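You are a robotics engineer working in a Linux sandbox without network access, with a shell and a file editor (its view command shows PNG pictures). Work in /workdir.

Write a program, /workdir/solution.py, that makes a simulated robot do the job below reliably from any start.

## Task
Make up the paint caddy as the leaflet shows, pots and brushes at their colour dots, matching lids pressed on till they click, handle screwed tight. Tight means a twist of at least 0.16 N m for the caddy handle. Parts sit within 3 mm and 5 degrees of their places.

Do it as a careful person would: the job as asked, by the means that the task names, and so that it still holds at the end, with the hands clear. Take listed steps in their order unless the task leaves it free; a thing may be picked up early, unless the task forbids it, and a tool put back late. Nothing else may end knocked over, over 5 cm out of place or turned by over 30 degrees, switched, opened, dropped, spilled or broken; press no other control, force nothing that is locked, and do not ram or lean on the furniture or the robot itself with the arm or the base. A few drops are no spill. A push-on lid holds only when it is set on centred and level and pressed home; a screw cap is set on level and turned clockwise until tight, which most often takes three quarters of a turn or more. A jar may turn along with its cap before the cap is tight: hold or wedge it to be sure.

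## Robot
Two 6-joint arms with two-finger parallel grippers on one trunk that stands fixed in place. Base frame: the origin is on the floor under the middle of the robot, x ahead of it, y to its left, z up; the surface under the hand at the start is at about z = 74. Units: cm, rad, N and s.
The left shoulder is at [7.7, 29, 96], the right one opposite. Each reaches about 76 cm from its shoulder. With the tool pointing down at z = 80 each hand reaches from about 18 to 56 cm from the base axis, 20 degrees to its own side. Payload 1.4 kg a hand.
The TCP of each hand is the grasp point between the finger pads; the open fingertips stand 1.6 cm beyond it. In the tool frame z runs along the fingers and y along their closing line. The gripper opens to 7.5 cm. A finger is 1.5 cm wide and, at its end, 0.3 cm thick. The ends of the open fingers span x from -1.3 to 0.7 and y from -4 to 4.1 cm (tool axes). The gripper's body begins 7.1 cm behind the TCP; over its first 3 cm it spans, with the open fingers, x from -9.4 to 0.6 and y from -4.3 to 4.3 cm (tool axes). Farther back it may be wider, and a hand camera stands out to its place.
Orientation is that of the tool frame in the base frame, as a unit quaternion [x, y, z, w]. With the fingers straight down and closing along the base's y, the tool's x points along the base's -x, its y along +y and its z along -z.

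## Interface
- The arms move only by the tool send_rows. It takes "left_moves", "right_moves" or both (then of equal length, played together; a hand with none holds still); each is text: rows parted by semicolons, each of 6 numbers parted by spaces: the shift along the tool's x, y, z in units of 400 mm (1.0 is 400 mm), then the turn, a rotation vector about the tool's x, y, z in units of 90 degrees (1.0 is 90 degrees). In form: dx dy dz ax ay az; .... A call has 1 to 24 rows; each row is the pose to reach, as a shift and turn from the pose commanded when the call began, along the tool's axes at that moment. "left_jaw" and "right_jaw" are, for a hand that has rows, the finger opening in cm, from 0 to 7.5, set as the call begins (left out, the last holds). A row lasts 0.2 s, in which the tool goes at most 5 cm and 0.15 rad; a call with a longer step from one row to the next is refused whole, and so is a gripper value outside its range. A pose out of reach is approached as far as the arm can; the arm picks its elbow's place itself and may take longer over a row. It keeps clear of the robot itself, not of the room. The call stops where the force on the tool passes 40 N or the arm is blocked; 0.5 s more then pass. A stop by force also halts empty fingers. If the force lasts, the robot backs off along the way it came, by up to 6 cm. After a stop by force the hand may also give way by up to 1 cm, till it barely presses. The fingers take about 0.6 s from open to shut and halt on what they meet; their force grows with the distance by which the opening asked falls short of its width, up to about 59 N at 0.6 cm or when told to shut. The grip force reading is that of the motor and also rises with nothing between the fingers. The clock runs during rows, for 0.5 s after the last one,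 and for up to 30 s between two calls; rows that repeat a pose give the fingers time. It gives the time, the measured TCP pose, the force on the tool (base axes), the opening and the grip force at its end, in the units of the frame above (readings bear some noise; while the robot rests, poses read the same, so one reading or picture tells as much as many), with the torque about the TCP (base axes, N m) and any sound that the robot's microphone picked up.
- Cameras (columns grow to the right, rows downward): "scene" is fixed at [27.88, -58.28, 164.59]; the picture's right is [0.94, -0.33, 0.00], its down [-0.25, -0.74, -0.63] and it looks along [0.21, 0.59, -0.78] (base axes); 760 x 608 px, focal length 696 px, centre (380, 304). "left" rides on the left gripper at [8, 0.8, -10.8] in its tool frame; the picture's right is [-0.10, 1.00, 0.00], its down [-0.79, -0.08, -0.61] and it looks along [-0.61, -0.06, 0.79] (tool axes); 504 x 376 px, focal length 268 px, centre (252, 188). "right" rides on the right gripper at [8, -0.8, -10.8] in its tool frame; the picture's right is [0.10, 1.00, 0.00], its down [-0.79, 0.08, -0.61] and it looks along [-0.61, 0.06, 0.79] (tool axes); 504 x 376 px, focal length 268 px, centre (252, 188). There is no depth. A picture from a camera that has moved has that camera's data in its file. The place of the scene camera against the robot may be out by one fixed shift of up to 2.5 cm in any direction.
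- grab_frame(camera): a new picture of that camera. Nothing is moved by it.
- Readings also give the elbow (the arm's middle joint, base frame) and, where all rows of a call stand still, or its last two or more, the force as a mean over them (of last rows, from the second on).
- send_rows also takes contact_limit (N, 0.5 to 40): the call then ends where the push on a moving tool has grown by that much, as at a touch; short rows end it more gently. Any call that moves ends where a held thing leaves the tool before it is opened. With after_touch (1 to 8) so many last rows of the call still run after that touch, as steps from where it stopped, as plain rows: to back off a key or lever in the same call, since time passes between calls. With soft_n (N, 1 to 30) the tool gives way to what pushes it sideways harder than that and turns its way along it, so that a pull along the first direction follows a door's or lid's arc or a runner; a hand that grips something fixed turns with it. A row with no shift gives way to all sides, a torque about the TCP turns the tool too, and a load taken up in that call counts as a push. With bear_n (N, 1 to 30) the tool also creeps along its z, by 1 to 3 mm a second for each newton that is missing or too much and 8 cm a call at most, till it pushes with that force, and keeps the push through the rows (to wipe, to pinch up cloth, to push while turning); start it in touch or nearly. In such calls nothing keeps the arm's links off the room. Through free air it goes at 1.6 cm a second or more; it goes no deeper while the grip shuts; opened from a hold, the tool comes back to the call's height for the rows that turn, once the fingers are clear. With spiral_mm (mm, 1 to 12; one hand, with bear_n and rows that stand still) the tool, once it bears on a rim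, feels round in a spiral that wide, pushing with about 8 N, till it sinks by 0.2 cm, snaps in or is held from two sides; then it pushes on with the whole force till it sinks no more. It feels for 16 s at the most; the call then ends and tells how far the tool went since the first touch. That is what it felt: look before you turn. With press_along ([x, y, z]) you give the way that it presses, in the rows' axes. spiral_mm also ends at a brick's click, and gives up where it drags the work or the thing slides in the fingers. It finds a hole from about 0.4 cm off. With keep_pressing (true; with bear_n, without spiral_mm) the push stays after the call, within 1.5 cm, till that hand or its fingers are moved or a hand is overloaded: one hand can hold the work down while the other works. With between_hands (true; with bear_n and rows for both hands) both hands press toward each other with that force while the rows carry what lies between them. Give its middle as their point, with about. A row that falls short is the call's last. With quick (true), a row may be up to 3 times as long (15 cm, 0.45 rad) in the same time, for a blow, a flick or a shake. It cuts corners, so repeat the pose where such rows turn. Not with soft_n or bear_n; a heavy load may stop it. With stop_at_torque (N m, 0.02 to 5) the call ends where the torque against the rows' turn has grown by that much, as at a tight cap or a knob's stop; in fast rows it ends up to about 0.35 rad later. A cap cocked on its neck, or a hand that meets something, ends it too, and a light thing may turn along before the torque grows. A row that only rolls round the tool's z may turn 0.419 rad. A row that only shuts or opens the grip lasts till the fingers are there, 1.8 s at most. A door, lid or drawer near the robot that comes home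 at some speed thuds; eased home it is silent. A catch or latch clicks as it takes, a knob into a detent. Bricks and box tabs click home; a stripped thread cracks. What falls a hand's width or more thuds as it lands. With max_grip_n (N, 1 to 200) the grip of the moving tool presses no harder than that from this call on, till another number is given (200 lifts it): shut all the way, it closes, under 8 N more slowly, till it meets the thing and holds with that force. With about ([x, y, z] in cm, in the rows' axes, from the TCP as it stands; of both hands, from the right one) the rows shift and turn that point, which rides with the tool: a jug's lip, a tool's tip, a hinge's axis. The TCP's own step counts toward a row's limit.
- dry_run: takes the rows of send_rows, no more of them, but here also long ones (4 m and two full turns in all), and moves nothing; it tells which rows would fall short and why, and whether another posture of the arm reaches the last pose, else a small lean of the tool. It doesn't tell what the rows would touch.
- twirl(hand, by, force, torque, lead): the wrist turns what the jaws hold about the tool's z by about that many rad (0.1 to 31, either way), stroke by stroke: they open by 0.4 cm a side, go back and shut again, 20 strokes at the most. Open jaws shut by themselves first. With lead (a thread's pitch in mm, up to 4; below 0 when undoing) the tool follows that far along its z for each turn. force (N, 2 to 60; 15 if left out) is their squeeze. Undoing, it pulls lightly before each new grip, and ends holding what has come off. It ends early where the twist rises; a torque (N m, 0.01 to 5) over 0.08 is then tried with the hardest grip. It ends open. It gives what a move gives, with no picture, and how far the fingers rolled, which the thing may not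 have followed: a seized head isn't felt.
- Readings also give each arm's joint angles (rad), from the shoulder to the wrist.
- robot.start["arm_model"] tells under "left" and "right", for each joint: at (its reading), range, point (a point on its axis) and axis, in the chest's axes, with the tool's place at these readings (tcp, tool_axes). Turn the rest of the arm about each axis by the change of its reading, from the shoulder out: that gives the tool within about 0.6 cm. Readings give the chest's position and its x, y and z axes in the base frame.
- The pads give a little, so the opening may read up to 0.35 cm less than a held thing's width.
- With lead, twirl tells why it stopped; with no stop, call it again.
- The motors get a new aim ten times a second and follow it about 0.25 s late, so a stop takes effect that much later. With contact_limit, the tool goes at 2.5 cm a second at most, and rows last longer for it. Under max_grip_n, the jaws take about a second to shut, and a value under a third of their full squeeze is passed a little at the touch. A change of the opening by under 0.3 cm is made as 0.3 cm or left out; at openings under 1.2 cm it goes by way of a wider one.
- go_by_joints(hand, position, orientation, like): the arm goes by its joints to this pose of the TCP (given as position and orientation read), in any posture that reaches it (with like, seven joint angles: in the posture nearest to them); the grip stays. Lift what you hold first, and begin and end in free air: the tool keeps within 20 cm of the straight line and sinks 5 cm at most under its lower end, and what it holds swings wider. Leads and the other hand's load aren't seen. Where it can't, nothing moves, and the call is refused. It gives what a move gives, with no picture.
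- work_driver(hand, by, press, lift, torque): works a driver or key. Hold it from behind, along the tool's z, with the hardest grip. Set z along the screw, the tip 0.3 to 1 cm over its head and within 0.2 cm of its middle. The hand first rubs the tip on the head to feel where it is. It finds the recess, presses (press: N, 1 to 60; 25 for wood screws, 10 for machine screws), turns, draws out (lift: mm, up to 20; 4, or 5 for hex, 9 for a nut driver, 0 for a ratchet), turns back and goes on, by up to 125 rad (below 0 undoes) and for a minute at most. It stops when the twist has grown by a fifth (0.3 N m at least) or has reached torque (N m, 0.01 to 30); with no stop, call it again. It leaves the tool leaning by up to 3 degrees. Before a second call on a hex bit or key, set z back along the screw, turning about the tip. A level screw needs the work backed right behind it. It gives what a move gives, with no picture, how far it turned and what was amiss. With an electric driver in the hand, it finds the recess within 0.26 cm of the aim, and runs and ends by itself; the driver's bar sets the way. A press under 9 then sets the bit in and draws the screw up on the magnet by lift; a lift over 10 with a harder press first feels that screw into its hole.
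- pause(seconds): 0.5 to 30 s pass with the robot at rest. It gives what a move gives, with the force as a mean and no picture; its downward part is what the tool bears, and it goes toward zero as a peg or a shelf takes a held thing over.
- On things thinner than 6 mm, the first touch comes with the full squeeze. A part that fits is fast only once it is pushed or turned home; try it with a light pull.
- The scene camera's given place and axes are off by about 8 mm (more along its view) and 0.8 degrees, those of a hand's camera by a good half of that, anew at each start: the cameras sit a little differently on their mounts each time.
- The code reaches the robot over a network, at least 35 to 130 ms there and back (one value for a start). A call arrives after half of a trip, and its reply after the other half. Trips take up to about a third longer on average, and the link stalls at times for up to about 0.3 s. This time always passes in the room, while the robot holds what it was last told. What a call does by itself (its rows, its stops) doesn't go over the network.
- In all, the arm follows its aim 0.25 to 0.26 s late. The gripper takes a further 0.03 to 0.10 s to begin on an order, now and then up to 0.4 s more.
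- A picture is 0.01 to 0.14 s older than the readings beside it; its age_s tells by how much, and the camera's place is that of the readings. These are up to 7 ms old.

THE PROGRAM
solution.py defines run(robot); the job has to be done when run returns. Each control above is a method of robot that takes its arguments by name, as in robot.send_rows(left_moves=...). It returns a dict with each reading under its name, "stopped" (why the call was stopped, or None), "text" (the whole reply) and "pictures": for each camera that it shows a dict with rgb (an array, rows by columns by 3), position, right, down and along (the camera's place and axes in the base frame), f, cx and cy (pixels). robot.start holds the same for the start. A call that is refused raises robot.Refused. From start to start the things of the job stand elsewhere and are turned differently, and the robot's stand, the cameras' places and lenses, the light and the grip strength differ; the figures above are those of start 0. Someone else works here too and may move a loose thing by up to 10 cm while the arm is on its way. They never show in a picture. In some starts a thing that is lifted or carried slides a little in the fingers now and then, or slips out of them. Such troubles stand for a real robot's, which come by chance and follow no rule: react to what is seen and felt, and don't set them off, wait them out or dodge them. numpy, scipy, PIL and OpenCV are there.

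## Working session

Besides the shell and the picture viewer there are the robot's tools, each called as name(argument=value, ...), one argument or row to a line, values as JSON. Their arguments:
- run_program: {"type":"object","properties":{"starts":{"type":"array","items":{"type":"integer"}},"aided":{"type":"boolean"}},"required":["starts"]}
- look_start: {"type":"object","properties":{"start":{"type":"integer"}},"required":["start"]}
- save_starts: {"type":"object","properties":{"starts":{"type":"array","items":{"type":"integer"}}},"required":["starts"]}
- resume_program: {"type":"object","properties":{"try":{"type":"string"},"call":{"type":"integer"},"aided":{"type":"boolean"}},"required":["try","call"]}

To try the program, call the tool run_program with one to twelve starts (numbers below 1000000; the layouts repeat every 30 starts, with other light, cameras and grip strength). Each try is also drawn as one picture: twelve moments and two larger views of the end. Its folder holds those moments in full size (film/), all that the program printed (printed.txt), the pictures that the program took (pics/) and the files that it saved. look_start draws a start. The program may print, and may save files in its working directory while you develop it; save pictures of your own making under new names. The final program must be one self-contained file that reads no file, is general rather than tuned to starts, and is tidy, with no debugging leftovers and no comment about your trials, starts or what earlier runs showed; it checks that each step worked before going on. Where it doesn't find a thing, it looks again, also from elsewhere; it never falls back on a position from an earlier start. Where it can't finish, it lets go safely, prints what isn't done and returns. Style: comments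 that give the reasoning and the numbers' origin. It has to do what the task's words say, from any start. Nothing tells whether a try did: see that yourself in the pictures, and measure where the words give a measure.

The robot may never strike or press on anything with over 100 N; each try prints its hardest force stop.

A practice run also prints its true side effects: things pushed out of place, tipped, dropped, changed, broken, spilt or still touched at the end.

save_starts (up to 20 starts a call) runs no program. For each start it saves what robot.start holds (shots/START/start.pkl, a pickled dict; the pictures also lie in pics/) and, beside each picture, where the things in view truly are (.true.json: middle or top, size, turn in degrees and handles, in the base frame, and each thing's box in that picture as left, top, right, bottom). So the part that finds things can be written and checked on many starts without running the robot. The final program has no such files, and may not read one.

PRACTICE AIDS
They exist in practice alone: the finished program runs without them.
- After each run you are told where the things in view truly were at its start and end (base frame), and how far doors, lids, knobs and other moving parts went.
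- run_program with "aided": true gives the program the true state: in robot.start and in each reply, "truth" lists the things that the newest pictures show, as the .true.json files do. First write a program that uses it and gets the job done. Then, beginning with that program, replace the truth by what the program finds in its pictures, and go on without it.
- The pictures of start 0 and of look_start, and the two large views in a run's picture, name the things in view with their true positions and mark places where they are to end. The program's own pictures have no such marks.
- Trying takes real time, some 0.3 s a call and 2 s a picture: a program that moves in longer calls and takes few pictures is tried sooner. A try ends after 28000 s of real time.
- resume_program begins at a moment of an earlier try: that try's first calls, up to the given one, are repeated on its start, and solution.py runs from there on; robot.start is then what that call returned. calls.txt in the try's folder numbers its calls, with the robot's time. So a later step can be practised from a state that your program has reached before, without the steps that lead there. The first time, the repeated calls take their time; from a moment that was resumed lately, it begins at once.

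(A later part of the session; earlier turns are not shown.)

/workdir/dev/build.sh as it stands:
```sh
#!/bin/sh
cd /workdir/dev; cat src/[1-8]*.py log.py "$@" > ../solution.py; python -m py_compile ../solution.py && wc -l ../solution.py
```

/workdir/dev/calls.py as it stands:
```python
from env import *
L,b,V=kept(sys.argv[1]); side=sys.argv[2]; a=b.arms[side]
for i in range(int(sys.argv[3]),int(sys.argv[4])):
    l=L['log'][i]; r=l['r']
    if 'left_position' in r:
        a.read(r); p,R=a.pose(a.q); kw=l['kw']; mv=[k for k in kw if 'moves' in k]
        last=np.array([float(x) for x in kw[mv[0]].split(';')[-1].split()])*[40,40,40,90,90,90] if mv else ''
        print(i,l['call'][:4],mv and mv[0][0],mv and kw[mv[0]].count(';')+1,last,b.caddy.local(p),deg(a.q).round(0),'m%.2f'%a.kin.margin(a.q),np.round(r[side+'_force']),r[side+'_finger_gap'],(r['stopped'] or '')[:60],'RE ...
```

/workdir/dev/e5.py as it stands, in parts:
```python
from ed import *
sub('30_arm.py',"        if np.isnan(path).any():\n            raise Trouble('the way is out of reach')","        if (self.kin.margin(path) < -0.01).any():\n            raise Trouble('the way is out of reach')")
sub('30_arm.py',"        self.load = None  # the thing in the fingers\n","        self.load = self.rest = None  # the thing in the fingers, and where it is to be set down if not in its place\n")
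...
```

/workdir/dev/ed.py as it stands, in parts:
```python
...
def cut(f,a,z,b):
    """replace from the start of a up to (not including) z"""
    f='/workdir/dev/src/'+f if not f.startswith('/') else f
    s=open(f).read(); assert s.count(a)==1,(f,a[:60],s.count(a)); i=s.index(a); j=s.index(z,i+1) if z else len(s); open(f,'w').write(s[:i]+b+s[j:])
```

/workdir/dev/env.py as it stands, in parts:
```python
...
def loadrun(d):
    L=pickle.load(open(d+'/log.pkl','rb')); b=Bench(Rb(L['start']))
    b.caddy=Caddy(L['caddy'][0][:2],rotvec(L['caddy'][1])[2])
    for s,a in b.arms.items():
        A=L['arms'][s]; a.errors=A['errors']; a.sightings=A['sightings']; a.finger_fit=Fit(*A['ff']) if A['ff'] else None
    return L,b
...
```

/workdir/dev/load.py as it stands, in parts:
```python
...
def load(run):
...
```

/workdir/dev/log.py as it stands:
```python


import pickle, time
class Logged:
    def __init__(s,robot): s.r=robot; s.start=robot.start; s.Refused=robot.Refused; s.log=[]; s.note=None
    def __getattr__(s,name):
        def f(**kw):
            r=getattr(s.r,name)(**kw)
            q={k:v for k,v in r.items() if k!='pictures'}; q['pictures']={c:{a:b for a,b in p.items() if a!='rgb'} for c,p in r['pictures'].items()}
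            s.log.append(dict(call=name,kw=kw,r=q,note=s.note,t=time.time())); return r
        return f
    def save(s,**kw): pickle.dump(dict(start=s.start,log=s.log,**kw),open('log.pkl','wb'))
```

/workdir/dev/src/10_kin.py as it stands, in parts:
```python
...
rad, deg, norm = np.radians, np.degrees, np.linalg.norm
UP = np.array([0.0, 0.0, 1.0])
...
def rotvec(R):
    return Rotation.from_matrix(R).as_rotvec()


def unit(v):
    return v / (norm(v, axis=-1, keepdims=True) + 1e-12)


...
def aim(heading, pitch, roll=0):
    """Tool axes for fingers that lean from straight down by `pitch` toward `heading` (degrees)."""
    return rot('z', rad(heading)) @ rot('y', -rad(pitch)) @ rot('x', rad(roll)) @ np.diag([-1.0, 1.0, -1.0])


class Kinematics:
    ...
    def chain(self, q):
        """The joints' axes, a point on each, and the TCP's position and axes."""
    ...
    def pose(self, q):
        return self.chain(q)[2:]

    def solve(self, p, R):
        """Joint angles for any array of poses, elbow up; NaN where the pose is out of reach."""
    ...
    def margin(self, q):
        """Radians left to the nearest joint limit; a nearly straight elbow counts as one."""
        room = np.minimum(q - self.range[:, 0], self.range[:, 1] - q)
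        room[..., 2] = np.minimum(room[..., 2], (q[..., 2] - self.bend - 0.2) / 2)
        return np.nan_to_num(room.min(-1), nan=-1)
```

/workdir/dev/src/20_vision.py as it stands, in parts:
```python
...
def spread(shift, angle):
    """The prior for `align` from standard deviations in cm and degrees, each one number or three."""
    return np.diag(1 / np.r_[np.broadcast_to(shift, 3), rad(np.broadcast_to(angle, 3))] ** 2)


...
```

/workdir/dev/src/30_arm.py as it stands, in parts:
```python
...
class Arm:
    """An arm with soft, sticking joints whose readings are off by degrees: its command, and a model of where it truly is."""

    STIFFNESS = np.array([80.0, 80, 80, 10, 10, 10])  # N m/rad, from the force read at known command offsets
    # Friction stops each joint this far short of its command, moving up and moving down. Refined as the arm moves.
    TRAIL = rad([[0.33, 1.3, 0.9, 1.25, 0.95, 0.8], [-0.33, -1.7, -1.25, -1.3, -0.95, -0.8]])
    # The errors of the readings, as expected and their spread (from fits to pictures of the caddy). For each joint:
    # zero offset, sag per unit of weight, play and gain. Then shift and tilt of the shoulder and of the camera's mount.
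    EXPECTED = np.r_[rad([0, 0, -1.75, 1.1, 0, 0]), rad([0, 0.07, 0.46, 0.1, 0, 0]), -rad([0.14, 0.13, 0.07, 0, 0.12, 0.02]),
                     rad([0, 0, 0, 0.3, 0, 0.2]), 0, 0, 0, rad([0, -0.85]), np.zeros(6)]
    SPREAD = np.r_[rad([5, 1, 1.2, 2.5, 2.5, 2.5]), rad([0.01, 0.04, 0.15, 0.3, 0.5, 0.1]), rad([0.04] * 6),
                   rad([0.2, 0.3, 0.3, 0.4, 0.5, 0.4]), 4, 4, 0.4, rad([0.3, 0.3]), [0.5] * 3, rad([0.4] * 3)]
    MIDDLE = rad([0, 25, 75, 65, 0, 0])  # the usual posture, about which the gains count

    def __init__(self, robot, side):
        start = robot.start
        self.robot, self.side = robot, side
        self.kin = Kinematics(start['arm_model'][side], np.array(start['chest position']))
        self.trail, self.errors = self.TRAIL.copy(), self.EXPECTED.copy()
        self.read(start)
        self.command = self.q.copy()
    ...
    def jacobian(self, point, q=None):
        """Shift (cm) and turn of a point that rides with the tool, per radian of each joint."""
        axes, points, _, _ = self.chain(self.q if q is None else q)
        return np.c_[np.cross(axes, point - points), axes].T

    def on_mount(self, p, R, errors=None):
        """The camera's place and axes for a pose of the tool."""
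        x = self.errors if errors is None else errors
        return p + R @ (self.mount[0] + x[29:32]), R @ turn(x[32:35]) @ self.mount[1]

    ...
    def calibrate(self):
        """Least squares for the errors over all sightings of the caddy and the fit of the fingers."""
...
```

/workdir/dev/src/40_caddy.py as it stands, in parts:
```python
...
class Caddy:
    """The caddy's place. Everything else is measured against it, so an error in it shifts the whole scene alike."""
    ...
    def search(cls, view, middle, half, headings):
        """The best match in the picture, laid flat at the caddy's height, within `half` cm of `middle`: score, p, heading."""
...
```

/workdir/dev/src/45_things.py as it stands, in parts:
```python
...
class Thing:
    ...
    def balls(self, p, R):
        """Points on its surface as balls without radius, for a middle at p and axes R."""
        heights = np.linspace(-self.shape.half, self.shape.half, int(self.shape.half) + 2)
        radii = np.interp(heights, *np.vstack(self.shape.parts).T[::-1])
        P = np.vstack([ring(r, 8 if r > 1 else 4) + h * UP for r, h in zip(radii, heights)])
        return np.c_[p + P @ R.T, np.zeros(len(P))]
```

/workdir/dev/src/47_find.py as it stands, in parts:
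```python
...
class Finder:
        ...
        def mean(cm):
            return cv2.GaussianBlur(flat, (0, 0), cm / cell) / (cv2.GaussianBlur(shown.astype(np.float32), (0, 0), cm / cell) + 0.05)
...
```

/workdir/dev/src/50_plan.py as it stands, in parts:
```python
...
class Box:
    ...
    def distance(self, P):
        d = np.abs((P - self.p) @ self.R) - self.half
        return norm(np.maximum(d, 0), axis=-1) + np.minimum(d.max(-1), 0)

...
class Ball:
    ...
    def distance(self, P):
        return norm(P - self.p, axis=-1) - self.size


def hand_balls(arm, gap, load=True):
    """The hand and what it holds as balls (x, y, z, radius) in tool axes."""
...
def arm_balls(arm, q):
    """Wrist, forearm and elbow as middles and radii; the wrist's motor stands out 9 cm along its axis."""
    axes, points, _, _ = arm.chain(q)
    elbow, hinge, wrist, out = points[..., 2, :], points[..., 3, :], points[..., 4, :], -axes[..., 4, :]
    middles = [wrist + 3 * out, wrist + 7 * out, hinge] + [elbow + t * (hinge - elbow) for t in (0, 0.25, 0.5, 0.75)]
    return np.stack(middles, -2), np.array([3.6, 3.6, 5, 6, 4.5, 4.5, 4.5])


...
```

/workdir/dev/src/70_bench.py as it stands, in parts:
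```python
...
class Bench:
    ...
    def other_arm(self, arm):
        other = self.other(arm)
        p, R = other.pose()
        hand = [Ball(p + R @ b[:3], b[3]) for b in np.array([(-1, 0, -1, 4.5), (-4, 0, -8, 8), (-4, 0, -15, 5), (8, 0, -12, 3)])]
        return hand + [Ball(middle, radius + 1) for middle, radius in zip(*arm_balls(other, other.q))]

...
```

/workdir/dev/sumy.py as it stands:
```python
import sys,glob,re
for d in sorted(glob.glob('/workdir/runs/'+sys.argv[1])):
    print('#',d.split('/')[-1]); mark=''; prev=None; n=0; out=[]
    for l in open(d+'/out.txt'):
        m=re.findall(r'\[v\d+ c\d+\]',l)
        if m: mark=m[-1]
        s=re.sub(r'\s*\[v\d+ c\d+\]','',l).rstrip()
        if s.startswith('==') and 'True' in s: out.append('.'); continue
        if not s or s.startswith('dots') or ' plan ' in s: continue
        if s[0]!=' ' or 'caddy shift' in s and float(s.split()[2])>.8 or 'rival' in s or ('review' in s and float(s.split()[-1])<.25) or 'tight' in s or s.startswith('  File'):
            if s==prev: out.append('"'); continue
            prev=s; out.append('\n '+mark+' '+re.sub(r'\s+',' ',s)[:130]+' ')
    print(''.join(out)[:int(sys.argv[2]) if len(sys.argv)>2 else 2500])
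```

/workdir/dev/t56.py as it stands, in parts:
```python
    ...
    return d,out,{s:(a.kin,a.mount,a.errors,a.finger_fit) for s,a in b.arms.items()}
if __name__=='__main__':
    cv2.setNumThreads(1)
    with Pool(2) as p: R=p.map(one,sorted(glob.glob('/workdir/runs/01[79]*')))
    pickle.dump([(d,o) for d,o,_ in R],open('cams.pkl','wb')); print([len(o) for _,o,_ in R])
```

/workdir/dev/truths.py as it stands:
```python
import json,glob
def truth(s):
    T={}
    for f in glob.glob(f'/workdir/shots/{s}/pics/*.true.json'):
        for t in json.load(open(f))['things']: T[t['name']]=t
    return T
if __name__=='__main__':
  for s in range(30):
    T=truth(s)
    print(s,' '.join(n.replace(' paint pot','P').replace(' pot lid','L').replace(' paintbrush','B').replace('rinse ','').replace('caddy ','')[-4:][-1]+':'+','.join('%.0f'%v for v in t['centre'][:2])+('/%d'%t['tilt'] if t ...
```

```bash
cd /workdir/dev; sed -i "s#sorted(glob.glob('/workdir/runs/01\[79\]\*'))#[f[:-8] for f in sorted(glob.glob('/workdir/runs/01[79]*/log.pkl'))]#" t56.py; time python t56.py; cat > t57.py <<'E'
from env import *
D=pickle.load(open('cams.pkl','rb'))
rows=[]
for d,o in D:
    for e in o:
        if e['i']<24: continue
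        # error of the TCP as the camera implies it
        p,R=e['tool']; A=e['Rc']@e['R0'].T; true=e['pc']+A@(p-e['p0']); rd=unit(np.r_[p[:2]-[6,30 if e['side']=='left' else -30],0]); B=np.c_[rd,np.cross(UP,rd),UP]
        rows.append(np.r_[e['side']=='left',deg(e['q']),(true-p)@B,deg(rotvec(A))@B,e['m'],e['load'] is not None])
X=np.array(rows); print(len(X))
for side in (0,1):
  for lo,hi in ((-60,-20),(-20,0),(0,20),(20,40),(40,60),(60,100)):
    S=X[(X[:,0]==side)&(X[:,4]>lo)&(X[:,4]<=hi)]
    if len(S): print(side,lo,hi,len(S),'q',S[:,1:7].mean(0).round(0),'err',np.median(S[:,7:13],0),'sd',1.48*np.median(abs(S[:,7:13]-np.median(S[:,7:13],0)),0))
for d,o in D[-1:]:
    for e in o[:24]: print(e['i'],e['side'],deg(e['q']).round(0),e['m'],e['n'])
E
python t57.py
```

```text
[53, 82, 27, 27, 28, 27, 27, 90, 90, 95, 127, 120, 101, 112, 90, 103, 87]
889
0 -60 -20 77 q [ 13.  28. 122. -30.   1.   1.] err [-0.19  0.04 -0.15  0.07  0.2  -0.01] sd [0.3  0.06 0.25 0.14 0.53 0.16]
0 -20 0 39 q [ 17.  29. 113. -12.   1.   2.] err [-0.03  0.03 -0.05  0.    0.   -0.01] sd [0.12 0.05 0.09 0.2  0.26 0.2 ]
0 0 20 52 q [28. 43. 83. 11. -2.  0.] err [-0.02  0.02  0.05 -0.09  0.07 -0.08] sd [0.09 0.09 0.12 0.21 0.25 0.32]
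0 20 40 53 q [ 26.  53.  61.  30. -15. -17.] err [ 0.01 -0.01  0.05 -0.07  0.02  0.01] sd [0.07 0.1  0.04 0.18 0.22 0.11]
0 40 60 45 q [ 12.  38.  73.  49. -17. -23.] err [-0.05 -0.02 -0.01  0.04 -0.12 -0.04] sd [0.1  0.08 0.1  0.15 0.18 0.12]
0 60 100 63 q [ 20.  46.  51.  68. -10. -13.] err [-0.02 -0.03  0.01 -0.04 -0.02 -0.04] sd [0.04 0.06 0.04 0.08 0.08 0.1 ]
1 -60 -20 19 q [-20.  16. 135. -32.  -4.   1.] err [-0.02  0.06 -0.06 -0.02  0.02  0.07] sd [0.25 0.13 0.09 0.18 0.14 0.14]
1 -20 0 16 q [-13.  23. 115.  -6.  -0.   1.] err [-0.02 -0.02 -0.04 -0.02  0.12  0.12] sd [0.14 0.08 0.08 0.17 0.22 0.25]
1 0 20 131 q [-14.  27. 106.  13.  -1.  -3.] err [-0.02  0.01  0.   -0.04  0.08 -0.02] sd [0.08 0.04 0.08 0.15 0.18 0.14]
1 20 40 216 q [-23.  40.  80.  31.  -0.  -0.] err [ 0.01  0.    0.01 -0.01  0.08 -0.  ] sd [0.06 0.07 0.07 0.18 0.18 0.13]
1 40 60 109 q [-13.  42.  69.  49.   1.  -2.] err [-0.05  0.02 -0.02 -0.02  0.   -0.01] sd [0.06 0.05 0.06 0.11 0.16 0.1 ]
1 60 100 68 q [ 3. 44. 54. 74.  4. 16.] err [ 0.04  0.01 -0.05 -0.06  0.04 -0.04] sd [0.04 0.04 0.05 0.11 0.12 0.06]
0 right [37. 31. 64. 64. -2. -1.] 475 503
1 right [ 20.  47.  39.  83. -23. -31.] 471 500
2 right [ 37.  25.  78.  53.   1. -21.] 389 417
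3 right [49. 34. 57. 72. 12. 32.] 598 662
4 right [ 21.   2. 104.  48. -21.  -5.] 611 709
5 right [38. 40. 53. 69. -1. -3.] 365 384
6 right [42. 17. 84. 80.  0. -4.] 371 415
7 right [ 10.   1. 102.  85.   1.  -4.] 198 216
8 right [ -6.  22.  78.  78.  -1. -33.] 403 424
9 right [14. 27. 65. 75.  8. 25.] 395 429
10 right [  1.  29.  68.  68. -13. -41.] 553 585
11 right [26. 26. 73. 79.  2. 27.] 440 475
12 left [-21.  20.  76.  69.   2.   1.] 479 496
13 left [-34.  32.  65.  74. -12. -37.] 770 835
14 left [-20.  12.  91.  60.   5. -18.] 584 638
15 left [-11.  37.  56.  78.  12.  49.] 429 431
16 left [-44. -19. 120.  55. -21.  -7.] 542 580
17 left [-22.  16.  89.  57.   1.  -0.] 427 437
18 left [-15.   6.  96.  85.   3. -16.] 177 185
19 left [ 28.  -5. 108.  78.   0.   1.] 190 211
20 left [30. 32. 63. 83.  2. 29.] 242 249
21 left [  5.  31.  58.  78.  -7. -28.] 184 221
22 left [ 1. 42. 49. 77. -4. 23.] 430 459
23 left [ -2.  17.  85.  75.  -1. -31.] 348 375
real	0m40.895s
user	1m16.778s
sys	0m0.466s
```

```bash
cd /workdir/dev; cat > t58.py <<'E'
from env import *
from multiprocessing import Pool
D=pickle.load(open('cams.pkl','rb'))
def prep():
    S=[]
    for d,o in D:
        if len(o)<50: continue
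        L,b=loadrun(d)
        for s,a in b.arms.items():
            E=[e for e in o if e['side']==s]; a.sightings=[]; a.idx=[]
            for e in E:
                # world seen at identity about the camera's believed place
                q=e['q']; P=e['p0']; J=a.jacobian(P,q)
                cov=np.linalg.inv(e['info']+spread(5,20))+J@J.T*rad(.06)**2+np.linalg.inv(spread(.04,.05))
                a.sightings.append((q,e['slack'],e['Rc'].T@(P-e['pc']),e['Rc'].T,P,np.linalg.inv(np.linalg.cholesky(cov)))); a.idx.append(e['i'])
            a.robot=None; a.reply=None; a.E=E; S.append(a)
    return S
def tcp_err(a,E):
    out=[]
    for e in E:
        p,R=a.chain(e['q'],e['slack'])[2:]; pc,Rc=a.on_mount(p,R); A=e['Rc']@Rc.T; out.append(e['pc']+A@(p-pc)-p)
    return np.array(out).reshape(-1,3)
def full(a):
    a.errors=a.EXPECTED.copy(); a.calibrate(); a.calibrate(); return a.errors,np.sqrt(np.mean(np.minimum(a.misfit[41:]**2,9)))
def cross(a):
    a=copy.copy(a); a.sightings=[s for s,i in zip(a.sightings,a.idx) if i<24]; a.errors=a.EXPECTED.copy(); a.calibrate()
    E=[e for e in a.E if e['i']>=24]; return np.c_[[deg(e['q'][3]) for e in E],tcp_err(a,E)]
def report(S):
    X=np.vstack([cross(a) for a in S])
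    for lo,hi in ((-60,-20),(-20,10),(10,40),(40,100)):
        Y=X[(X[:,0]>lo)&(X[:,0]<=hi),1:]; print('  q3',lo,hi,len(Y),'mean',Y.mean(0),'rms',np.sqrt((Y**2).mean(0)),'p90 %.2f'%np.percentile(norm(Y,axis=1),90))
if __name__=='__main__':
    S=prep(); pickle.dump(S,open('armsS.pkl','wb')); report(S)
    Arm.SPREAD=Arm.SPREAD*np.r_[np.ones(6),[3]*6,[2]*6,[3]*6,np.ones(11)]
    R=[full(a) for a in S]; X=np.array([r[0] for r in R]); print([round(r[1],2) for r in R])
    X[:,:24]=deg(X[:,:24]); X[:,27:29]=deg(X[:,27:29]); X[:,32:]=deg(X[:,32:])
    for n,sl in (('off',slice(0,6)),('sag',slice(6,12)),('play',slice(12,18)),('gain',slice(18,24)),('base',slice(24,29)),('mount',slice(29,35))):
        print(n,'mean',X[:,sl].mean(0),'sd',X[:,sl].std(0))
E
time python t58.py
```

```text
  q3 -60 -20 94 mean [-0.45  0.01 -0.2 ] rms [0.58 0.24 0.36] p90 0.94
  q3 -20 10 105 mean [-0.27 -0.02 -0.06] rms [0.36 0.18 0.17] p90 0.70
  q3 10 40 386 mean [-0.1   0.05  0.09] rms [0.19 0.15 0.15] p90 0.42
  q3 40 100 285 mean [-0.02  0.    0.06] rms [0.14 0.13 0.12] p90 0.34
[np.float64(1.13), np.float64(0.67), np.float64(0.41), np.float64(0.61), np.float64(1.2), np.float64(1.35), np.float64(1.08), np.float64(0.95), np.float64(1.2), np.float64(0.99), np.float64(1.46), np.float64(1.09), np.float64(0.99), np.float64(1.05), np.float64(0.9), np.float64(1.03), np.float64(1.0), np.float64(1.09), np.float64(1.22), np.float64(0.89), np.float64(1.26), np.float64(0.92), np.float64(0.96), np.float64(1.2)]
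off mean [-0.55  0.17  0.54  1.26 -0.07 -0.62] sd [1.67 0.58 0.94 2.39 1.24 2.6 ]
sag mean [-0.    0.04  0.01  0.81  0.16 -0.  ] sd [0.   0.04 0.18 0.33 0.76 0.  ]
play mean [-0.19 -0.12 -0.04 -0.06 -0.15 -0.06] sd [0.01 0.03 0.01 0.02 0.03 0.02]
gain mean [ 0.11  0.07 -0.15  0.09 -0.28  0.  ] sd [0.06 0.39 0.26 0.27 0.35 0.08]
base mean [ 0.84  0.61 -0.04  0.04 -0.94] sd [2.02 1.85 0.24 0.2  0.32]
mount mean [ 0.09 -0.02  0.13  0.01 -0.02  0.03] sd [0.43 0.25 0.46 0.29 0.24 0.17]
real	0m15.419s
user	0m21.348s
sys	0m0.324s
```

```bash
cd /workdir/dev; cat > t59.py <<'E'
from t58 import *
import __main__
S=pickle.load(open('armsS.pkl','rb'))
_ls=least_squares; import env
def lsq(*a,**k):
    r=_ls(*a,**k); env.LAST=r; return r
env.least_squares=lsq
# linearise each arm once about a wide fit, then EM
Arm.EXPECTED=Arm.EXPECTED.copy(); E0,S0=Arm.EXPECTED.copy(),Arm.SPREAD.copy()
wide=S0*np.r_[np.ones(6),[4]*6,[2]*6,[3]*6,np.ones(11)]; Arm.SPREAD=wide
lin=[]
for a in S:
    full(a); J=env.LAST.jac[35:]; H=J.T@J*.7
    x=a.errors; g=(x-E0)/wide**2*.7   # stationarity: data gradient balances the prior
    lin.append((H,H@x+g))
m,s=E0.copy(),wide.copy()
for it in range(300):
    X=[];C=[]
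    for H,h in lin:
        c=np.linalg.inv(H+np.diag(1/s**2)); X.append(c@(h+m/s**2)); C.append(np.diag(c))
    X=np.array(X); m=X.mean(0); m[[0,1,2,3,4,5,24,25,26,27,29,30,31,32,33,34]]*=0 if len(sys.argv)>1 else 1
    s=np.sqrt(((X-m)**2).mean(0)+np.mean(C,0))
def show(v):
    v=v.copy(); v[:24]=deg(v[:24]); v[27:29]=deg(v[27:29]); v[32:]=deg(v[32:]); print(v[:6],v[6:12],v[12:18],v[18:24],v[24:29],v[29:])
show(m); show(s)
Arm.EXPECTED,Arm.SPREAD=m,np.maximum(s,S0*.1); report(S)
E
time python t59.py; python t59.py zero
```

```text
[-0.55  0.11  1.23  1.2  -0.08 -0.63] [ 0.    0.04 -0.12  0.99  0.63  0.  ] [-0.19 -0.13 -0.03 -0.07 -0.15 -0.07] [ 0.12  0.06 -0.17  0.16 -0.07  0.01] [ 0.85  0.61 -0.04  0.03 -0.94] [ 0.09 -0.01  0.13  0.02 -0.03  0.04]
[1.67 0.34 0.28 2.41 1.22 2.62] [0.04 0.   0.   0.07 0.11 0.4 ] [0.   0.03 0.   0.   0.01 0.  ] [0.03 0.02 0.07 0.01 0.1  0.04] [2.01 1.85 0.22 0.19 0.31] [0.43 0.26 0.46 0.29 0.23 0.11]
  q3 -60 -20 94 mean [-0.01  0.01 -0.02] rms [0.21 0.11 0.18] p90 0.44
  q3 -20 10 105 mean [-0.03  0.01 -0.01] rms [0.12 0.12 0.09] p90 0.30
  q3 10 40 386 mean [-0.02  0.03  0.01] rms [0.09 0.12 0.08] p90 0.25
  q3 40 100 285 mean [-0.01  0.    0.01] rms [0.14 0.13 0.1 ] p90 0.29
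[-0.  0.  0.  0. -0. -0.] [ 0.    0.05 -0.11  0.97  0.61  0.  ] [-0.19 -0.13 -0.03 -0.07 -0.15 -0.07] [ 0.11  0.   -0.16  0.15 -0.07  0.01] [ 0.    0.   -0.    0.   -0.94] [ 0. -0.  0.  0. -0.  0.]
[1.76 0.37 1.2  2.7  1.23 2.68] [0.04 0.   0.03 0.08 0.11 0.4 ] [0.   0.03 0.   0.   0.01 0.  ] [0.02 0.02 0.08 0.01 0.1  0.04] [2.19 1.95 0.23 0.2  0.31] [0.44 0.26 0.48 0.29 0.24 0.12]
  q3 -60 -20 94 mean [-0.11  0.01  0.02] rms [0.28 0.14 0.2 ] p90 0.60
  q3 -20 10 105 mean [-0.08  0.    0.01] rms [0.17 0.14 0.1 ] p90 0.37
  q3 10 40 386 mean [-0.04  0.04  0.02] rms [0.11 0.13 0.08] p90 0.31
  q3 40 100 285 mean [-0.02  0.    0.02] rms [0.14 0.13 0.1 ] p90 0.31
real	0m11.074s
user	0m17.239s
sys	0m0.062s
```

```bash
cd /workdir/dev; cat ed.py; python - <<'E'
from ed import *
cut('30_arm.py',"    EXPECTED = np.r_[","    MIDDLE =","""    EXPECTED = np.r_[rad([0, 0.1, 1.2, 1.2, 0, 0]), rad([0, 0.04, -0.12, 1, 0.63, 0]), -rad([0.19, 0.13, 0.03, 0.07, 0.15, 0.07]),
                     rad([0.12, 0.06, -0.17, 0.16, -0.07, 0]), 0, 0, 0, rad([0, -0.94]), np.zeros(6)]
    SPREAD = np.r_[rad([3, 0.45, 0.45, 2.6, 1.8, 2.7]), rad([0.01, 0.01, 0.03, 0.12, 0.2, 0.1]), rad([0.03] * 6),
                   rad([0.05, 0.06, 0.1, 0.06, 0.15, 0.06]), 3, 3, 0.3, rad([0.25, 0.35]), [0.5] * 3, rad([0.35] * 3)]
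""")
E
sed -n 10,22p src/30_arm.py; cat > t60.py <<'E'
from t58 import *
report(pickle.load(open('armsS.pkl','rb')))
E
python t60.py
```

```text
def sub(f,a,b):
    f='/workdir/dev/src/'+f if not f.startswith('/') else f
    s=open(f).read(); assert s.count(a)==1,(f,a[:60],s.count(a)); open(f,'w').write(s.replace(a,b))
def cut(f,a,z,b):
    """replace from the start of a up to (not including) z"""
    f='/workdir/dev/src/'+f if not f.startswith('/') else f
    s=open(f).read(); assert s.count(a)==1,(f,a[:60],s.count(a)); i=s.index(a); j=s.index(z,i+1) if z else len(s); open(f,'w').write(s[:i]+b+s[j:])
    """An arm with soft, sticking joints whose readings are off by degrees: its command, and a model of where it truly is."""

    STIFFNESS = np.array([80.0, 80, 80, 10, 10, 10])  # N m/rad, from the force read at known command offsets
    # Friction stops each joint this far short of its command, moving up and moving down. Refined as the arm moves.
    TRAIL = rad([[0.33, 1.3, 0.9, 1.25, 0.95, 0.8], [-0.33, -1.7, -1.25, -1.3, -0.95, -0.8]])
    # The errors of the readings, as expected and their spread (from fits to pictures of the caddy). For each joint:
    # zero offset, sag per unit of weight, play and gain. Then shift and tilt of the shoulder and of the camera's mount.
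    EXPECTED = np.r_[rad([0, 0.1, 1.2, 1.2, 0, 0]), rad([0, 0.04, -0.12, 1, 0.63, 0]), -rad([0.19, 0.13, 0.03, 0.07, 0.15, 0.07]),
                     rad([0.12, 0.06, -0.17, 0.16, -0.07, 0]), 0, 0, 0, rad([0, -0.94]), np.zeros(6)]
    SPREAD = np.r_[rad([3, 0.45, 0.45, 2.6, 1.8, 2.7]), rad([0.01, 0.01, 0.03, 0.12, 0.2, 0.1]), rad([0.03] * 6),
                   rad([0.05, 0.06, 0.1, 0.06, 0.15, 0.06]), 3, 3, 0.3, rad([0.25, 0.35]), [0.5] * 3, rad([0.35] * 3)]
    MIDDLE = rad([0, 25, 75, 65, 0, 0])  # the usual posture, about which the gains count

  q3 -60 -20 94 mean [-0.04  0.01 -0.01] rms [0.24 0.12 0.2 ] p90 0.51
  q3 -20 10 105 mean [-0.04  0.01 -0.  ] rms [0.14 0.12 0.1 ] p90 0.34
  q3 10 40 386 mean [-0.02  0.03  0.01] rms [0.09 0.12 0.08] p90 0.26
  q3 40 100 285 mean [-0.01  0.    0.01] rms [0.14 0.13 0.1 ] p90 0.30
```

```bash
cd /workdir/dev; cat > expI.py <<'E'
DEBUG=1
def main(b):
    rng=np.random.default_rng(1); out=[]
    for n in range(260):
        arm=b.arms['right' if n%2 else 'left']; side=np.sign(arm.kin.base[1])
        for _ in range(100):
            y,z=side*rng.uniform(-15,45),rng.choice([77,77,80,84,90,98,106])
            radial=deg(np.arctan2(y-arm.kin.base[1],22))
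            R=aim(radial+rng.uniform(-100,100),rng.uniform(-10,70),rng.uniform(-15,15))
            P=np.c_[np.arange(40,16.9,-1.0),np.full(24,y),np.full(24,z)]
            q=arm.kin.solve(P,np.tile(R,(24,1,1)))
            if (arm.kin.margin(q[:14])>0.05).all(): break
        p0,R0=arm.kin.pose(arm.command)
        steps=np.c_[(P-p0)@R0/40,np.tile(rotvec(R0.T@R)/(np.pi/2),(24,1))]
        try: r=b.robot.dry_run(**{arm.side+'_moves':';'.join(' '.join('%.5f'%v for v in s) for s in steps)})
        except b.robot.Refused as e: print('refused',e); continue
        out.append((arm.side,q,r['text']))
        if n<4: print(r['text'])
    pickle.dump(out,open('dry.pkl','wb'))
    b.caddy=Caddy((55,0),0)
E
./build.sh aid.py expI.py
```

```text
2032 ../solution.py
```

run_program(
  starts=[0],
)

```text
start 0: the program ran to its end; ended at 19 s after 260 calls; force stops 0; side effects: none; picture: runs/020_start0/film.png
truly, at the start (base frame, cm): white paint pot middle [50.2, 37.4, 77.0], turned -49.0 degrees; yellow paint pot middle [33.0, 27.7, 76.1], turned -119.0 degrees; red paint pot middle [46.6, 51.7, 77.0], turned 37.0 degrees; blue paint pot middle [55.9, 28.6, 77.0], turned -81.0 degrees; green paint pot middle [27.5, 39.2, 76.1], turned -1.0 degrees; black paint pot middle [53.5, 48.0, 77.0], turned 158.0 degrees; orange paintbrush middle [61.2, -16.0, 83.3], turned -90.0 degrees; purple paintbrush middle [61.2, -12.0, 83.3], turned -90.0 degrees; teal paintbrush middle [61.2, -20.0, 83.3], turned -90.0 degrees; rinse beaker middle [68.0, -13.8, 78.2], turned 75.0 degrees; white pot lid middle [42.9, -23.3, 75.2], turned -19.0 degrees; yellow pot lid middle [54.2, -12.0, 75.4], turned -90.0 degrees; red pot lid middle [49.8, -34.0, 75.4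], turned -170.0 degrees; blue pot lid middle [54.2, -28.0, 75.4], turned -90.0 degrees; green pot lid middle [33.1, -15.9, 74.5], turned -22.0 degrees; black pot lid middle [54.2, -20.0, 75.4], turned -90.0 degrees
truly, at the end (base frame, cm): white paint pot middle [50.2, 37.4, 77.0], turned -49.0 degrees; yellow paint pot middle [33.0, 27.7, 76.1], turned -119.0 degrees; red paint pot middle [46.6, 51.7, 77.0], turned 37.0 degrees; blue paint pot middle [55.9, 28.6, 77.0], turned -81.0 degrees; green paint pot middle [27.5, 39.2, 76.1], turned -1.0 degrees; black paint pot middle [53.5, 48.0, 77.0], turned 158.0 degrees; orange paintbrush middle [61.2, -16.0, 83.3], turned -90.0 degrees; purple paintbrush middle [61.2, -12.0, 83.3], turned -90.0 degrees; teal paintbrush middle [61.2, -20.0, 83.3], turned -90.0 degrees; rinse beaker middle [68.0, -13.8, 78.2], turned 75.0 degrees; white pot lid middle [42.9, -23.3, 75.2], turned -19.0 degrees; yellow pot lid middle [54.2, -12.0, 75.4], turned -90.0 degrees; red pot lid middle [49.8, -34.0, 75.4], turned -170.0 degrees; blue pot lid middle [54.2, -28.0, 75.4], turned -90.0 degrees; green pot lid middle [33.1, -15.9, 74.5], turned -22.0 degrees; black pot lid middle [54.2, -20.0, 75.4], turned -90.0 degrees
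```

```bash
cd /workdir/dev; head -c 1800 ../runs/020_start0/out.txt; cat > t61.py <<'E'
from env import *
import re
D=pickle.load(open('/workdir/runs/020_start0/dry.pkl','rb')); L,b=loadrun('/workdir/runs/020_start0')
why=collections.Counter()
for s,q,t in D: why[tuple(sorted(set(re.findall(r"(?:would meet [a-z' ]+|joint[a-z ]+|too far[a-z ]*)",t))))]+=1
print(why)
E
python t61.py
```

```text
left hand would fall short: row 24 (row 24: the arm would meet the robot's body; short by 1.0 cm and 0.0 rad; no clear posture reaches the last pose from here)
right hand would fall short: row 19, 20, 21, 22, 23, 24 (row 19: the arm would meet the robot's body; short by 0.5 cm and 0.0 rad; no clear posture reaches the last pose from here)
left hand would fall short: row 19, 20, 21, 22, 23, 24 (row 19: the arm would meet the robot's body; short by 0.5 cm and 0.0 rad; no clear posture reaches the last pose from here)
every row is in reach
Counter({("would meet the robot's body",): 155, (): 68, ('would meet the other arm',): 25, ('joint ',): 12})
```

```bash
cd /workdir/dev; cat > t61.py <<'E'
from env import *
import re
D=pickle.load(open('/workdir/runs/020_start0/dry.pkl','rb')); L,b=loadrun('/workdir/runs/020_start0')
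for a in b.arms.values(): a.errors=a.errors*0
rows=[]
for s,q,t in D:
    a=b.arms[s]; m=re.search(r"\(row (\d+): the arm would meet (the robot's body|the other arm); short by ([\d.]+)",t)
    if not m: continue
    k=int(m[1])-1
    if k<1 or np.isnan(q[k]).any(): continue
    p,R=a.kin.pose(q[k]); p=p+[float(m[3]),0,0]; qq=a.kin.solve(p,R); balls=hand_balls(a,7.5)
    mid,rr=arm_balls(a,qq); P=np.vstack([p+balls[:,:3]@R.T,mid]); r=np.r_[balls[:,3],rr]
    if 'body' in m[2]:
        d=Box(np.zeros(3),np.eye(3),(-20,-45,60),(15,45,91)).distance(P)-r; i=d.argmin()
        j=(P[:,0]-r).argmin()
        rows.append((d[i],*P[i],i,P[j,0]-r[j],P[j,1],P[j,2],j))
    else:
        d=np.min([o.distance(P)-r for o in b.other_arm(a)],0); print('other %.1f'%d.min(),end=' ')
X=np.array(rows); print(); print(np.percentile(X[:,0],[0,5,25,50,75,90,95,100]))
print(X[np.argsort(-X[:,0])][:45].round(1)); print(len(hand_balls(a,7.5)))
E
python t61.py
```

```text
other 0.6 other -0.9 other -0.1 other 1.4 other -0.9 other -0.1 
[-5.1  -3.43 -0.65  0.76  1.2   1.35  1.44  1.62]
[[  1.6  16.6 -20.2  90.9  47.  -11.2 -32.6 118.7 138. ]
 [  1.6  18.3  -1.6  80.2 132.    9.  -17.7 118.8 138. ]
 [  1.6  18.3 -14.5  83.9 132.    5.2 -27.8 122.1 138. ]
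 [  1.5  18.2 -14.3  85.4 132.    4.2 -28.6 122.3 138. ]
 [  1.5  18.2  -5.   84.  132.    9.7  11.3 114.3 138. ]
 [  1.5  18.2  -3.1  83.2 132.    8.1 -19.4 119.8 138. ]
 [  1.5  18.2  19.1  85.5 132.    4.3  29.4 122.3 138. ]
 [  1.4  18.1 -14.3  79.3 132.    5.9 -26.  121.9 138. ]
 [  1.4  18.1   5.2  83.7 132.    7.6  15.  117.9 138. ]
 [  1.4  16.4   3.2  83.4   3.    5.6  23.9 121.6 138. ]
 [  1.4  18.1  -2.4  81.1 132.    6.8  11.6 115.7 138. ]
 [  1.4  18.1  33.4  83.5 132.    4.9  32.9 122.1 138. ]
 [  1.4  18.1  -0.6  84.5 132.    8.   20.3 120.2 138. ]
 [  1.4  16.4  -0.5  83.8  33.    6.5  18.4 119.9 138. ]
 [  1.4  16.4 -13.3  87.8  26.    3.7 -25.6 122.1 138. ]
 [  1.3  18.   24.9  84.3 132.    5.8  26.9 122.  138. ]
 [  1.3  18.   -6.5  84.  132.    9.1 -17.9 118.9 138. ]
 [  1.3  16.3   6.5  81.4  34.    6.1  19.6 120.4 138. ]
 [  1.3  18.  -13.5  83.3 132.    7.9 -23.9 121.2 138. ]
 [  1.3  16.3 -38.4  81.4  71.    6.8 -35.6 121.5 138. ]
 [  1.3  16.3  34.4  86.4  70.    6.3  27.  121.9 138. ]
 [  1.3  14.2  29.1  94.  132.   -2.2  29.5 122.1 138. ]
 [  1.3  16.3 -14.3  83.   69.    6.3 -25.8 121.8 138. ]
 [  1.3  18.   10.   82.4 132.    6.9  24.6 121.5 138. ]
 [  1.3  18.  -15.5  83.  132.    7.5 -23.6 121.2 138. ]
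 [  1.3  18.  -10.   81.4 132.    5.8  13.  117.  138. ]
 [  1.3  16.3 -23.6  84.7  63.    3.6 -27.5 122.3 138. ]
 [  1.3  18.   -3.   80.5 132.    8.4 -17.4 118.9 138. ]
 [  1.3  18.  -38.7  82.  132.    6.4 -33.1 121.9 138. ]
 [  1.3  16.3  24.2  86.4  33.    3.8  30.8 122.3 138. ]
 [  1.3  18.    4.5  83.2 132.    6.4  23.2 121.4 138. ]
 [  1.3  18.   27.6  82.1 132.   -0.5  30.2 122.3 138. ]
 [  1.2  16.2  30.9  82.6  34.    2.9  30.3 122.4 138. ]
 [  1.2  17.9 -13.6  83.2 132.    7.  -20.9 120.6 138. ]
 [  1.2  17.9  -4.5  84.8 132.    6.9  16.1 118.7 138. ]
 [  1.2  16.2  -8.   84.8  34.    6.8  12.9 116.7 138. ]
 [  1.2  16.2 -28.4  90.   26.    3.7 -29.7 122.3 138. ]
 [  1.2  17.9 -15.5  80.8 132.    8.3   7.7 110.9 138. ]
 [  1.2  17.9 -19.6  86.2 132.   -0.4 -30.4 122.3 138. ]
 [  1.2  17.9 -12.8  83.2 132.    8.4  11.7 115.2 138. ]
 [  1.2  16.2 -22.7  85.4  69.    4.8 -30.6 122.2 138. ]
 [  1.2  17.9  39.2  83.4 132.    6.7  33.  121.9 138. ]
 [  1.2  16.2 -43.4  90.2  89.   -5.4 -26.9 121.1 138. ]
 [  1.2  17.9   7.4  86.2 132.    4.   24.8 122.  138. ]
 [  1.2  16.2  16.1  85.1  32.    5.5  28.1 122.1 138. ]]
135
```

```bash
cd /workdir/dev; python sumy.py '019_start12[23]' 3000; cat > t62.py <<'E'
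from env import *
for d in sorted(glob.glob('/workdir/runs/01[6-9]*/log.pkl')):
    L=pickle.load(open(d,'rb'))
    for i,l in enumerate(L['log']):
        if l['r'].get('stopped'): 
            k=[k for k in l['kw'] if 'moves' in k]; s=k[0][:-6] if k else l['kw'].get('hand')
            print(d[-20:-8],i,s,l['r']['stopped'][:110],k and l['kw'][k[0]].count(';')+1,l['r'][s+'_force'],np.round(deg(l['r'][s+'_joint angles'])))
E
python t62.py
```

```text
# 019_start122
.
 [v31 c123]  rival 0.94 0.85 [0.01 0. 0. ] [-1. 0. -0.03] ..........
 [v78 c453] the black lid did not click 
 [v79 c466] the way is out of reach 
 [v83 c495] the black lid did not click 
 [v84 c511] the left arm was stopped: stopped in row 6 (left hand): the force on the tool passed its limit at 40 N (the readings are from afte .....
 [v122 c766]  tight 1500.0 [-0.02 0.04 0.05 0.01 0.04 0.08 0.48 0.29 0.09 0.38 0.23 0.39] 0.1 .
# 019_start123

 [v24 c78]  review green pot 0.24 
 [v24 c78] search green pot .
 [v38 c136]  rival 0.85 0.81 [-0.07 -0.01 0.09] [-1. -0.06 -0.04] 
 [v39 c139]  review white pot 0.23 
 [v39 c139] search white pot 
 [v42 c148]  review white pot 0.07 
 [v42 c148]  rival 0.61 0.59 [-0.18 0.18 0.39] [-1. -0.06 -0.02] 
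 [v42 c148] search white pot 
 [v45 c157]  review white pot 0.06 
 [v45 c157] search white pot 
 [v47 c163]  caddy shift 1.17 [ 0.62 -0.53 -0.1 ] 121 122 168 
 [v47 c163] the caddy has been shifted by 1 cm 
 [v48 c171]  review white pot 0.20 
 [v48 c171] search white pot 
 [v48 c171]  caddy shift 1.22 [-0.67 0.54 -0.01] 315 315 317 
 [v48 c171] the caddy has been shifted by 1 cm .
 [v59 c250] search white pot ....
 [v88 c400] the white lid did not click 
 [v89 c415] the way is out of reach 
 [v90 c420] the white lid did not click 
 [v94 c457] the white lid does not go over the neck of its pot "
 [v96 c525] the white lid did not click .
 [v102 c595] the left arm was stopped: stopped in row 8 (left hand): the arm was blocked; the commanded pose is now the measured one ."..
 [v115 c704] the green lid did not click "
 [v117 c734] the way is out of reach 
 [v121 c762] the green lid did not click 
 [v122 c795] the green lid does not go over the neck of its pot ..
 [v129 c874] search purple brush 
 [v147 c931] the purple brush is not to be seen 
 [v148 c937] the left arm was stopped: stopped in row 9 (left hand): the arm was blocked; the commanded pose is now the measured one 
 [v150 c961] the fingers shut to 4.2 cm, not on the grey beaker 
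 [v150 c961] search grey beaker 
 [v150 c961]  caddy shift 3.31 [ 2.39 -0.35 -0.04] 141 140 178 
 [v150 c961] the caddy has been shifted by 3 cm 
 [v150 c961] search grey beaker 
 [v160 c1014] the fingers shut to 0.5 cm, not on the grey beaker 
 [v160 c1014] search grey beaker 
 [v169 c1055] there is no way to take the grey beaker """
 [v169 c1055] == grey beaker False clock 2024 
 [v173 c1085]  caddy shift 3.46 [ 2.6 -0.24 -0.06] 138 135 178 
 [v173 c1085] the caddy has been shifted by 3 cm .
 [v177 c1117] search purple brush 
 [v195 c1174] the purple brush is not to be seen 
 [v195 c1174] search purple brush 
 [v198 c1186] the left arm was stopped: stopped in row 4 (left hand): the force on the tool passed its limit at 40 N (the readings are from afte 
 [v198 c1186] search purple brush 
 [v216 c1245] the purple brush is not to be seen 
 [v216 c1245] search purple brush 
 [v234 c1303] the purple brush is not to be seen 
 [v234 c1303] search purple brush 
 [v237 c1315] the left arm was stopped: stopped in row 3 (left hand): the force on the tool passed its limit at 40 N (the readings are from afte 
 [v237 c1315] search purple brush 
 [v247 c1351] the fingers shut to 0.0 cm, not on the purple brush 
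 [v247 c1351] search purple brush 
 [v265 c1420] the purple brush is not to be seen 
 [v265 c1420] search purple brush 
 [v266 c1425]  caddy shift 1.80 [ 1.11 0.25 -0.14] 134 134 135 
 [v266 c1425] the caddy has been shifted by
019_start122 513 left stopped in row 6 (left hand): the force on the tool passed its limit at 40 N (the readings are from after the  6 [9.4, -6.2, 0.3] [33. 70.  0. 29. 70. 91.  2.]Traceback (most recent call last):
  File "/workdir/dev/t62.py", line 7, in <module>
    print(d[-20:-8],i,s,l['r']['stopped'][:110],k and l['kw'][k[0]].count(';')+1,l['r'][s+'_force'],np.round(deg(l['r'][s+'_joint angles'])))
                                                                                        ~^~~~~~~~~
TypeError: unsupported operand type(s) for +: 'NoneType' and 'str'
```

```bash
cd /workdir/dev; sed -i "s/l\['kw'\].get('hand')/l['kw'].get('hand','left')/; s/\[:110\]/[:75]/" t62.py; python t62.py; python calls.py 019_start123 left 592 606; python calls.py 019_start123 left 936 942;  python calls.py 019_start122 left 510 515
```

```text
019_start122 513 left stopped in row 6 (left hand): the force on the tool passed its limit at 40  6 [9.4, -6.2, 0.3] [33. 70.  0. 29. 70. 91.  2.]
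019_start123 521 left stopped (left hand): the force on the tool passed its limit at 40 N (the re [] [10.1, -2.3, 0.6] [13. 65.  0. 37. 65. 91.  0.]
019_start123 602 left stopped in row 8 (left hand): the arm was blocked; the commanded pose is no 8 [-0.6, -0.1, -0.7] [ 47.  58.   0.  63.  12. 101.  13.]
019_start123 630 left stopped in row 8 (left hand): the arm was blocked; the commanded pose is no 8 [0.2, -0.3, -1.0] [72. 61.  0. 54. 25. 91. -1.]
019_start123 942 left stopped in row 9 (left hand): the arm was blocked; the commanded pose is no 9 [1.2, -0.4, -0.8] [ 45.  56.   0.  67. -21. 104.   4.]
019_start123 1186 left stopped in row 4 (left hand): the force on the tool passed its limit at 40  18 [4.7, -1.8, 0.6] [19. 53.  0. 35. 68. 91.  1.]
019_start123 1315 left stopped in row 3 (left hand): the force on the tool passed its limit at 40  18 [12.0, -3.9, 2.5] [19. 53.  0. 34. 69. 91.  1.]
592 send l 17 [  2.23 -33.83   4.83  13.85 -18.29  13.27] [ -3.92 -24.09   2.05] [-47.  54.  69.  11. -10. -13.] m0.38 [-7.  8.  2.] 6.55  
593 paus [] []  [ -3.91 -24.1    2.  ] [-47.  55.  68.  11. -10. -13.] m0.38 [-7.  7.  1.] 6.55  
595 send l 7 [ 1.79  0.65  2.99 -0.67  0.02  1.39] [ -3.01 -24.59  -1.16] [-47.  60.  65.   8. -10. -13.] m0.35 [-7.  7.  2.] 5.59  
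596 send l 6 [ 1.15  0.11  1.25 -0.23  0.68  0.3 ] [ -2.57 -24.91  -1.76] [-47.  62.  64.   7. -10. -13.] m0.34 [-8.  9.  5.] 5.59  
597 send l 6 [-0.95  0.13 -0.78 -1.88 -3.07 -2.3 ] [ -2.04 -25.1   -1.6 ] [-47.  61.  65.   4. -13. -13.] m0.35 [ 3. -3.  2.] 5.59  
598 send l 6 [ 0.05  0.   -0.   -1.22 -1.19 -0.56] [ -1.84 -25.22  -1.68] [-47.  61.  66.   2. -14. -14.] m0.36 [ 2. -2.  6.] 5.59  
599 send l 4 [ 2.23 -0.53  0.04  4.19  6.89  2.74] [ -1.99 -25.36  -1.78] [-47.  62.  64.   5. -12. -13.] m0.33 [-2.  3.  2.] 5.59  
600 send l 1 [0. 0. 0. 0. 0. 0.] [ -2.   -25.3   -1.78] [-47.  62.  63.   6. -12. -12.] m0.33 [-2.  3.  2.] 3.85  
601 send l 3 [0. 0. 0. 0. 0. 0.] [ -2.   -25.29  -1.78] [-47.  62.  63.   6. -12. -12.] m0.33 [-3.  3.  3.] 3.85  
602 send l 8 [-6.6  -1.52 -5.43  1.53 -4.54 -1.18] [ -3.43 -25.1    0.91] [-47.  58.  63.  12. -11. -13.] m0.33 [-1. -0. -1.] 3.85 stopped in row 8 (left hand): the arm was blocked; the comma 
603 go_b [] []  [ -3.41 -25.08   0.9 ] [-47.  58.  64.  12. -11. -13.] m0.33 [-1.  0. -1.] 3.85  
604 paus [] []  [ -3.42 -25.07   0.91] [-47.  58.  63.  12. -11. -13.] m0.33 [-0. -1. -2.] 3.85  
605 paus [] []  [ -3.42 -25.08   0.92] [-47.  58.  63.  12. -11. -13.] m0.33 [ 1.  1. -1.] 3.85  
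937 send l 7 [ 2.61  0.08  1.8  -1.74 -0.22 -1.93] [  4.56 -28.36   6.68] [-46.  58.  73. -30. -14.  -4.] m0.42 [-8.  7.  3.] 2.5  
938 send l 6 [ 1.94  0.51  0.97 -0.19  1.99  2.33] [  5.58 -28.82   5.58] [-45.  62.  69. -30. -14.  -4.] m0.38 [-8.  8.  2.] 2.5  
939 send l 6 [-0.33  0.2  -0.15 -0.71  0.07 -0.31] [  5.59 -28.72   5.54] [-45.  62.  69. -30. -14.  -4.] m0.38 [-5.  3.  2.] 2.5  
940 send l 1 [0. 0. 0. 0. 0. 0.] [  5.63 -28.65   5.54] [-45.  62.  69. -30. -14.  -4.] m0.38 [-7.  5.  1.] 0.81  
941 send l 3 [0. 0. 0. 0. 0. 0.] [  5.62 -28.66   5.55] [-45.  62.  69. -30. -14.  -4.] m0.38 [-6.  4.  2.] 0.81  
511 send l 11 [ 1.93  0.09  2.   -0.33 17.25  1.08] [-1.6  -8.27  7.01] [-34.  68.  26.  64.  -1.  -2.] m0.01 [-6.  4.  3.] 3.85  
512 send l 7 [-0.29  0.61 -2.44 -2.21 -0.83 -0.2 ] [-4.77 -6.01  4.55] [-34.  71.  25.  72.  -1.  -2.] m0.00 [ 8. -6. -1.] 3.85  
513 send l 6 [-1.54 -0.12  0.55  0.29 -3.64 -0.11] [-4.87 -5.87  3.75] [-33.  70.  29.  70.  -1.  -2.] m0.03 [ 9. -6.  0.] 3.84 stopped in row 6 (left hand): the force on the tool passed i 
514 go_b [] []  [-4.77 -5.96  3.62] [-33.  71.  27.  70.  -1.  -2.] m0.02 [ 6. -4.  0.] 3.84  
```

```bash
cd /workdir/dev; cat > t63.py <<'E'
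from env import *
for d in sorted(glob.glob('/workdir/runs/019*/log.pkl')):
    L,b=loadrun(d[:-8])
    for s,a in b.arms.items(): print(d[-11:-8],s[0],(L['arms'][s]['trail']/Arm.TRAIL).round(1).tolist())
    for l in L['log']:
        if l['r'].get('stopped') and 'force' in l['r']['stopped']: m=l['r']['stopped']
print(deg(a.kin.bend),a.kin.links,deg(a.kin.range)); print(m)
E
python t63.py
```

```text
120 l [[1.6, 1.1, 1.2, 0.9, 1.1, 1.0], [1.1, 1.0, 0.7, 1.3, 0.8, 1.0]]
120 r [[1.2, 1.2, 1.1, 1.3, 0.8, 1.0], [1.1, 1.2, 1.1, 1.3, 1.1, 1.0]]
121 l [[1.0, 1.2, 0.9, 1.1, 1.2, 0.9], [1.4, 1.0, 1.2, 1.0, 1.1, 1.0]]
121 r [[1.2, 1.2, 1.0, 0.9, 1.1, 1.1], [0.9, 1.1, 1.1, 0.9, 1.1, 1.1]]
122 l [[1.3, 1.2, 1.0, 1.1, 1.0, 1.2], [1.5, 1.1, 1.1, 1.0, 1.3, 1.4]]
122 r [[1.0, 0.9, 1.1, 1.0, 1.6, 1.3], [1.5, 1.5, 0.6, 0.9, 0.6, 0.8]]
123 l [[1.3, 1.0, 0.8, 0.8, 1.0, 1.2], [1.1, 1.0, 0.8, 0.8, 1.0, 1.0]]
123 r [[1.5, 1.4, 0.8, 1.2, 1.1, 1.0], [1.0, 1.3, 1.3, 1.3, 1.3, 1.2]]
124 l [[1.3, 1.5, 0.7, 1.5, 1.0, 0.8], [1.5, 1.2, 1.5, 1.2, 1.2, 1.2]]
124 r [[1.3, 1.2, 1.1, 0.7, 1.2, 1.1], [1.2, 1.1, 0.8, 1.1, 1.4, 1.2]]
125 l [[1.2, 1.5, 0.6, 1.5, 1.2, 1.2], [1.1, 1.1, 1.5, 1.0, 1.1, 1.0]]
125 r [[1.3, 1.2, 1.2, 0.7, 1.2, 0.7], [1.3, 1.2, 0.7, 1.1, 1.3, 0.7]]
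126 l [[1.2, 1.3, 0.6, 1.3, 1.3, 1.0], [1.1, 1.0, 1.4, 1.0, 1.1, 1.1]]
126 r [[1.3, 1.2, 0.9, 0.9, 1.2, 1.1], [1.0, 1.2, 1.0, 1.0, 1.0, 0.9]]
127 l [[1.4, 1.1, 1.4, 0.6, 1.2, 1.0], [1.5, 1.1, 0.8, 1.0, 1.0, 0.9]]
127 r [[1.4, 1.1, 1.4, 0.6, 1.2, 1.1], [1.5, 1.3, 0.7, 1.3, 1.1, 1.1]]
128 l [[1.1, 1.3, 0.9, 1.3, 1.1, 1.0], [1.1, 1.2, 1.2, 1.2, 1.1, 1.0]]
128 r [[1.5, 1.3, 0.9, 1.3, 0.9, 1.1], [1.5, 1.1, 1.2, 1.1, 0.9, 1.4]]
129 l [[1.1, 1.2, 1.1, 1.0, 1.1, 1.2], [1.5, 1.1, 0.9, 1.3, 1.1, 1.2]]
129 r [[1.1, 1.2, 1.0, 0.9, 1.1, 1.1], [1.2, 1.1, 1.1, 1.4, 1.1, 1.0]]
13.768787630996524 (np.float64(1.9969226324522438), np.float64(26.396249733626927), np.float64(25.229399517229897), np.float64(7.401274637646515)) [[-148.  173.]
 [ -88.  118.]
 [   2.  175.]
 [ -88.   88.]
 [ -88.   88.]
 [-118.  118.]]
stopped in row 3 (left hand): the force on the tool passed its limit at 40 N (the readings are from after the stop); the commanded pose is now the measured one
```

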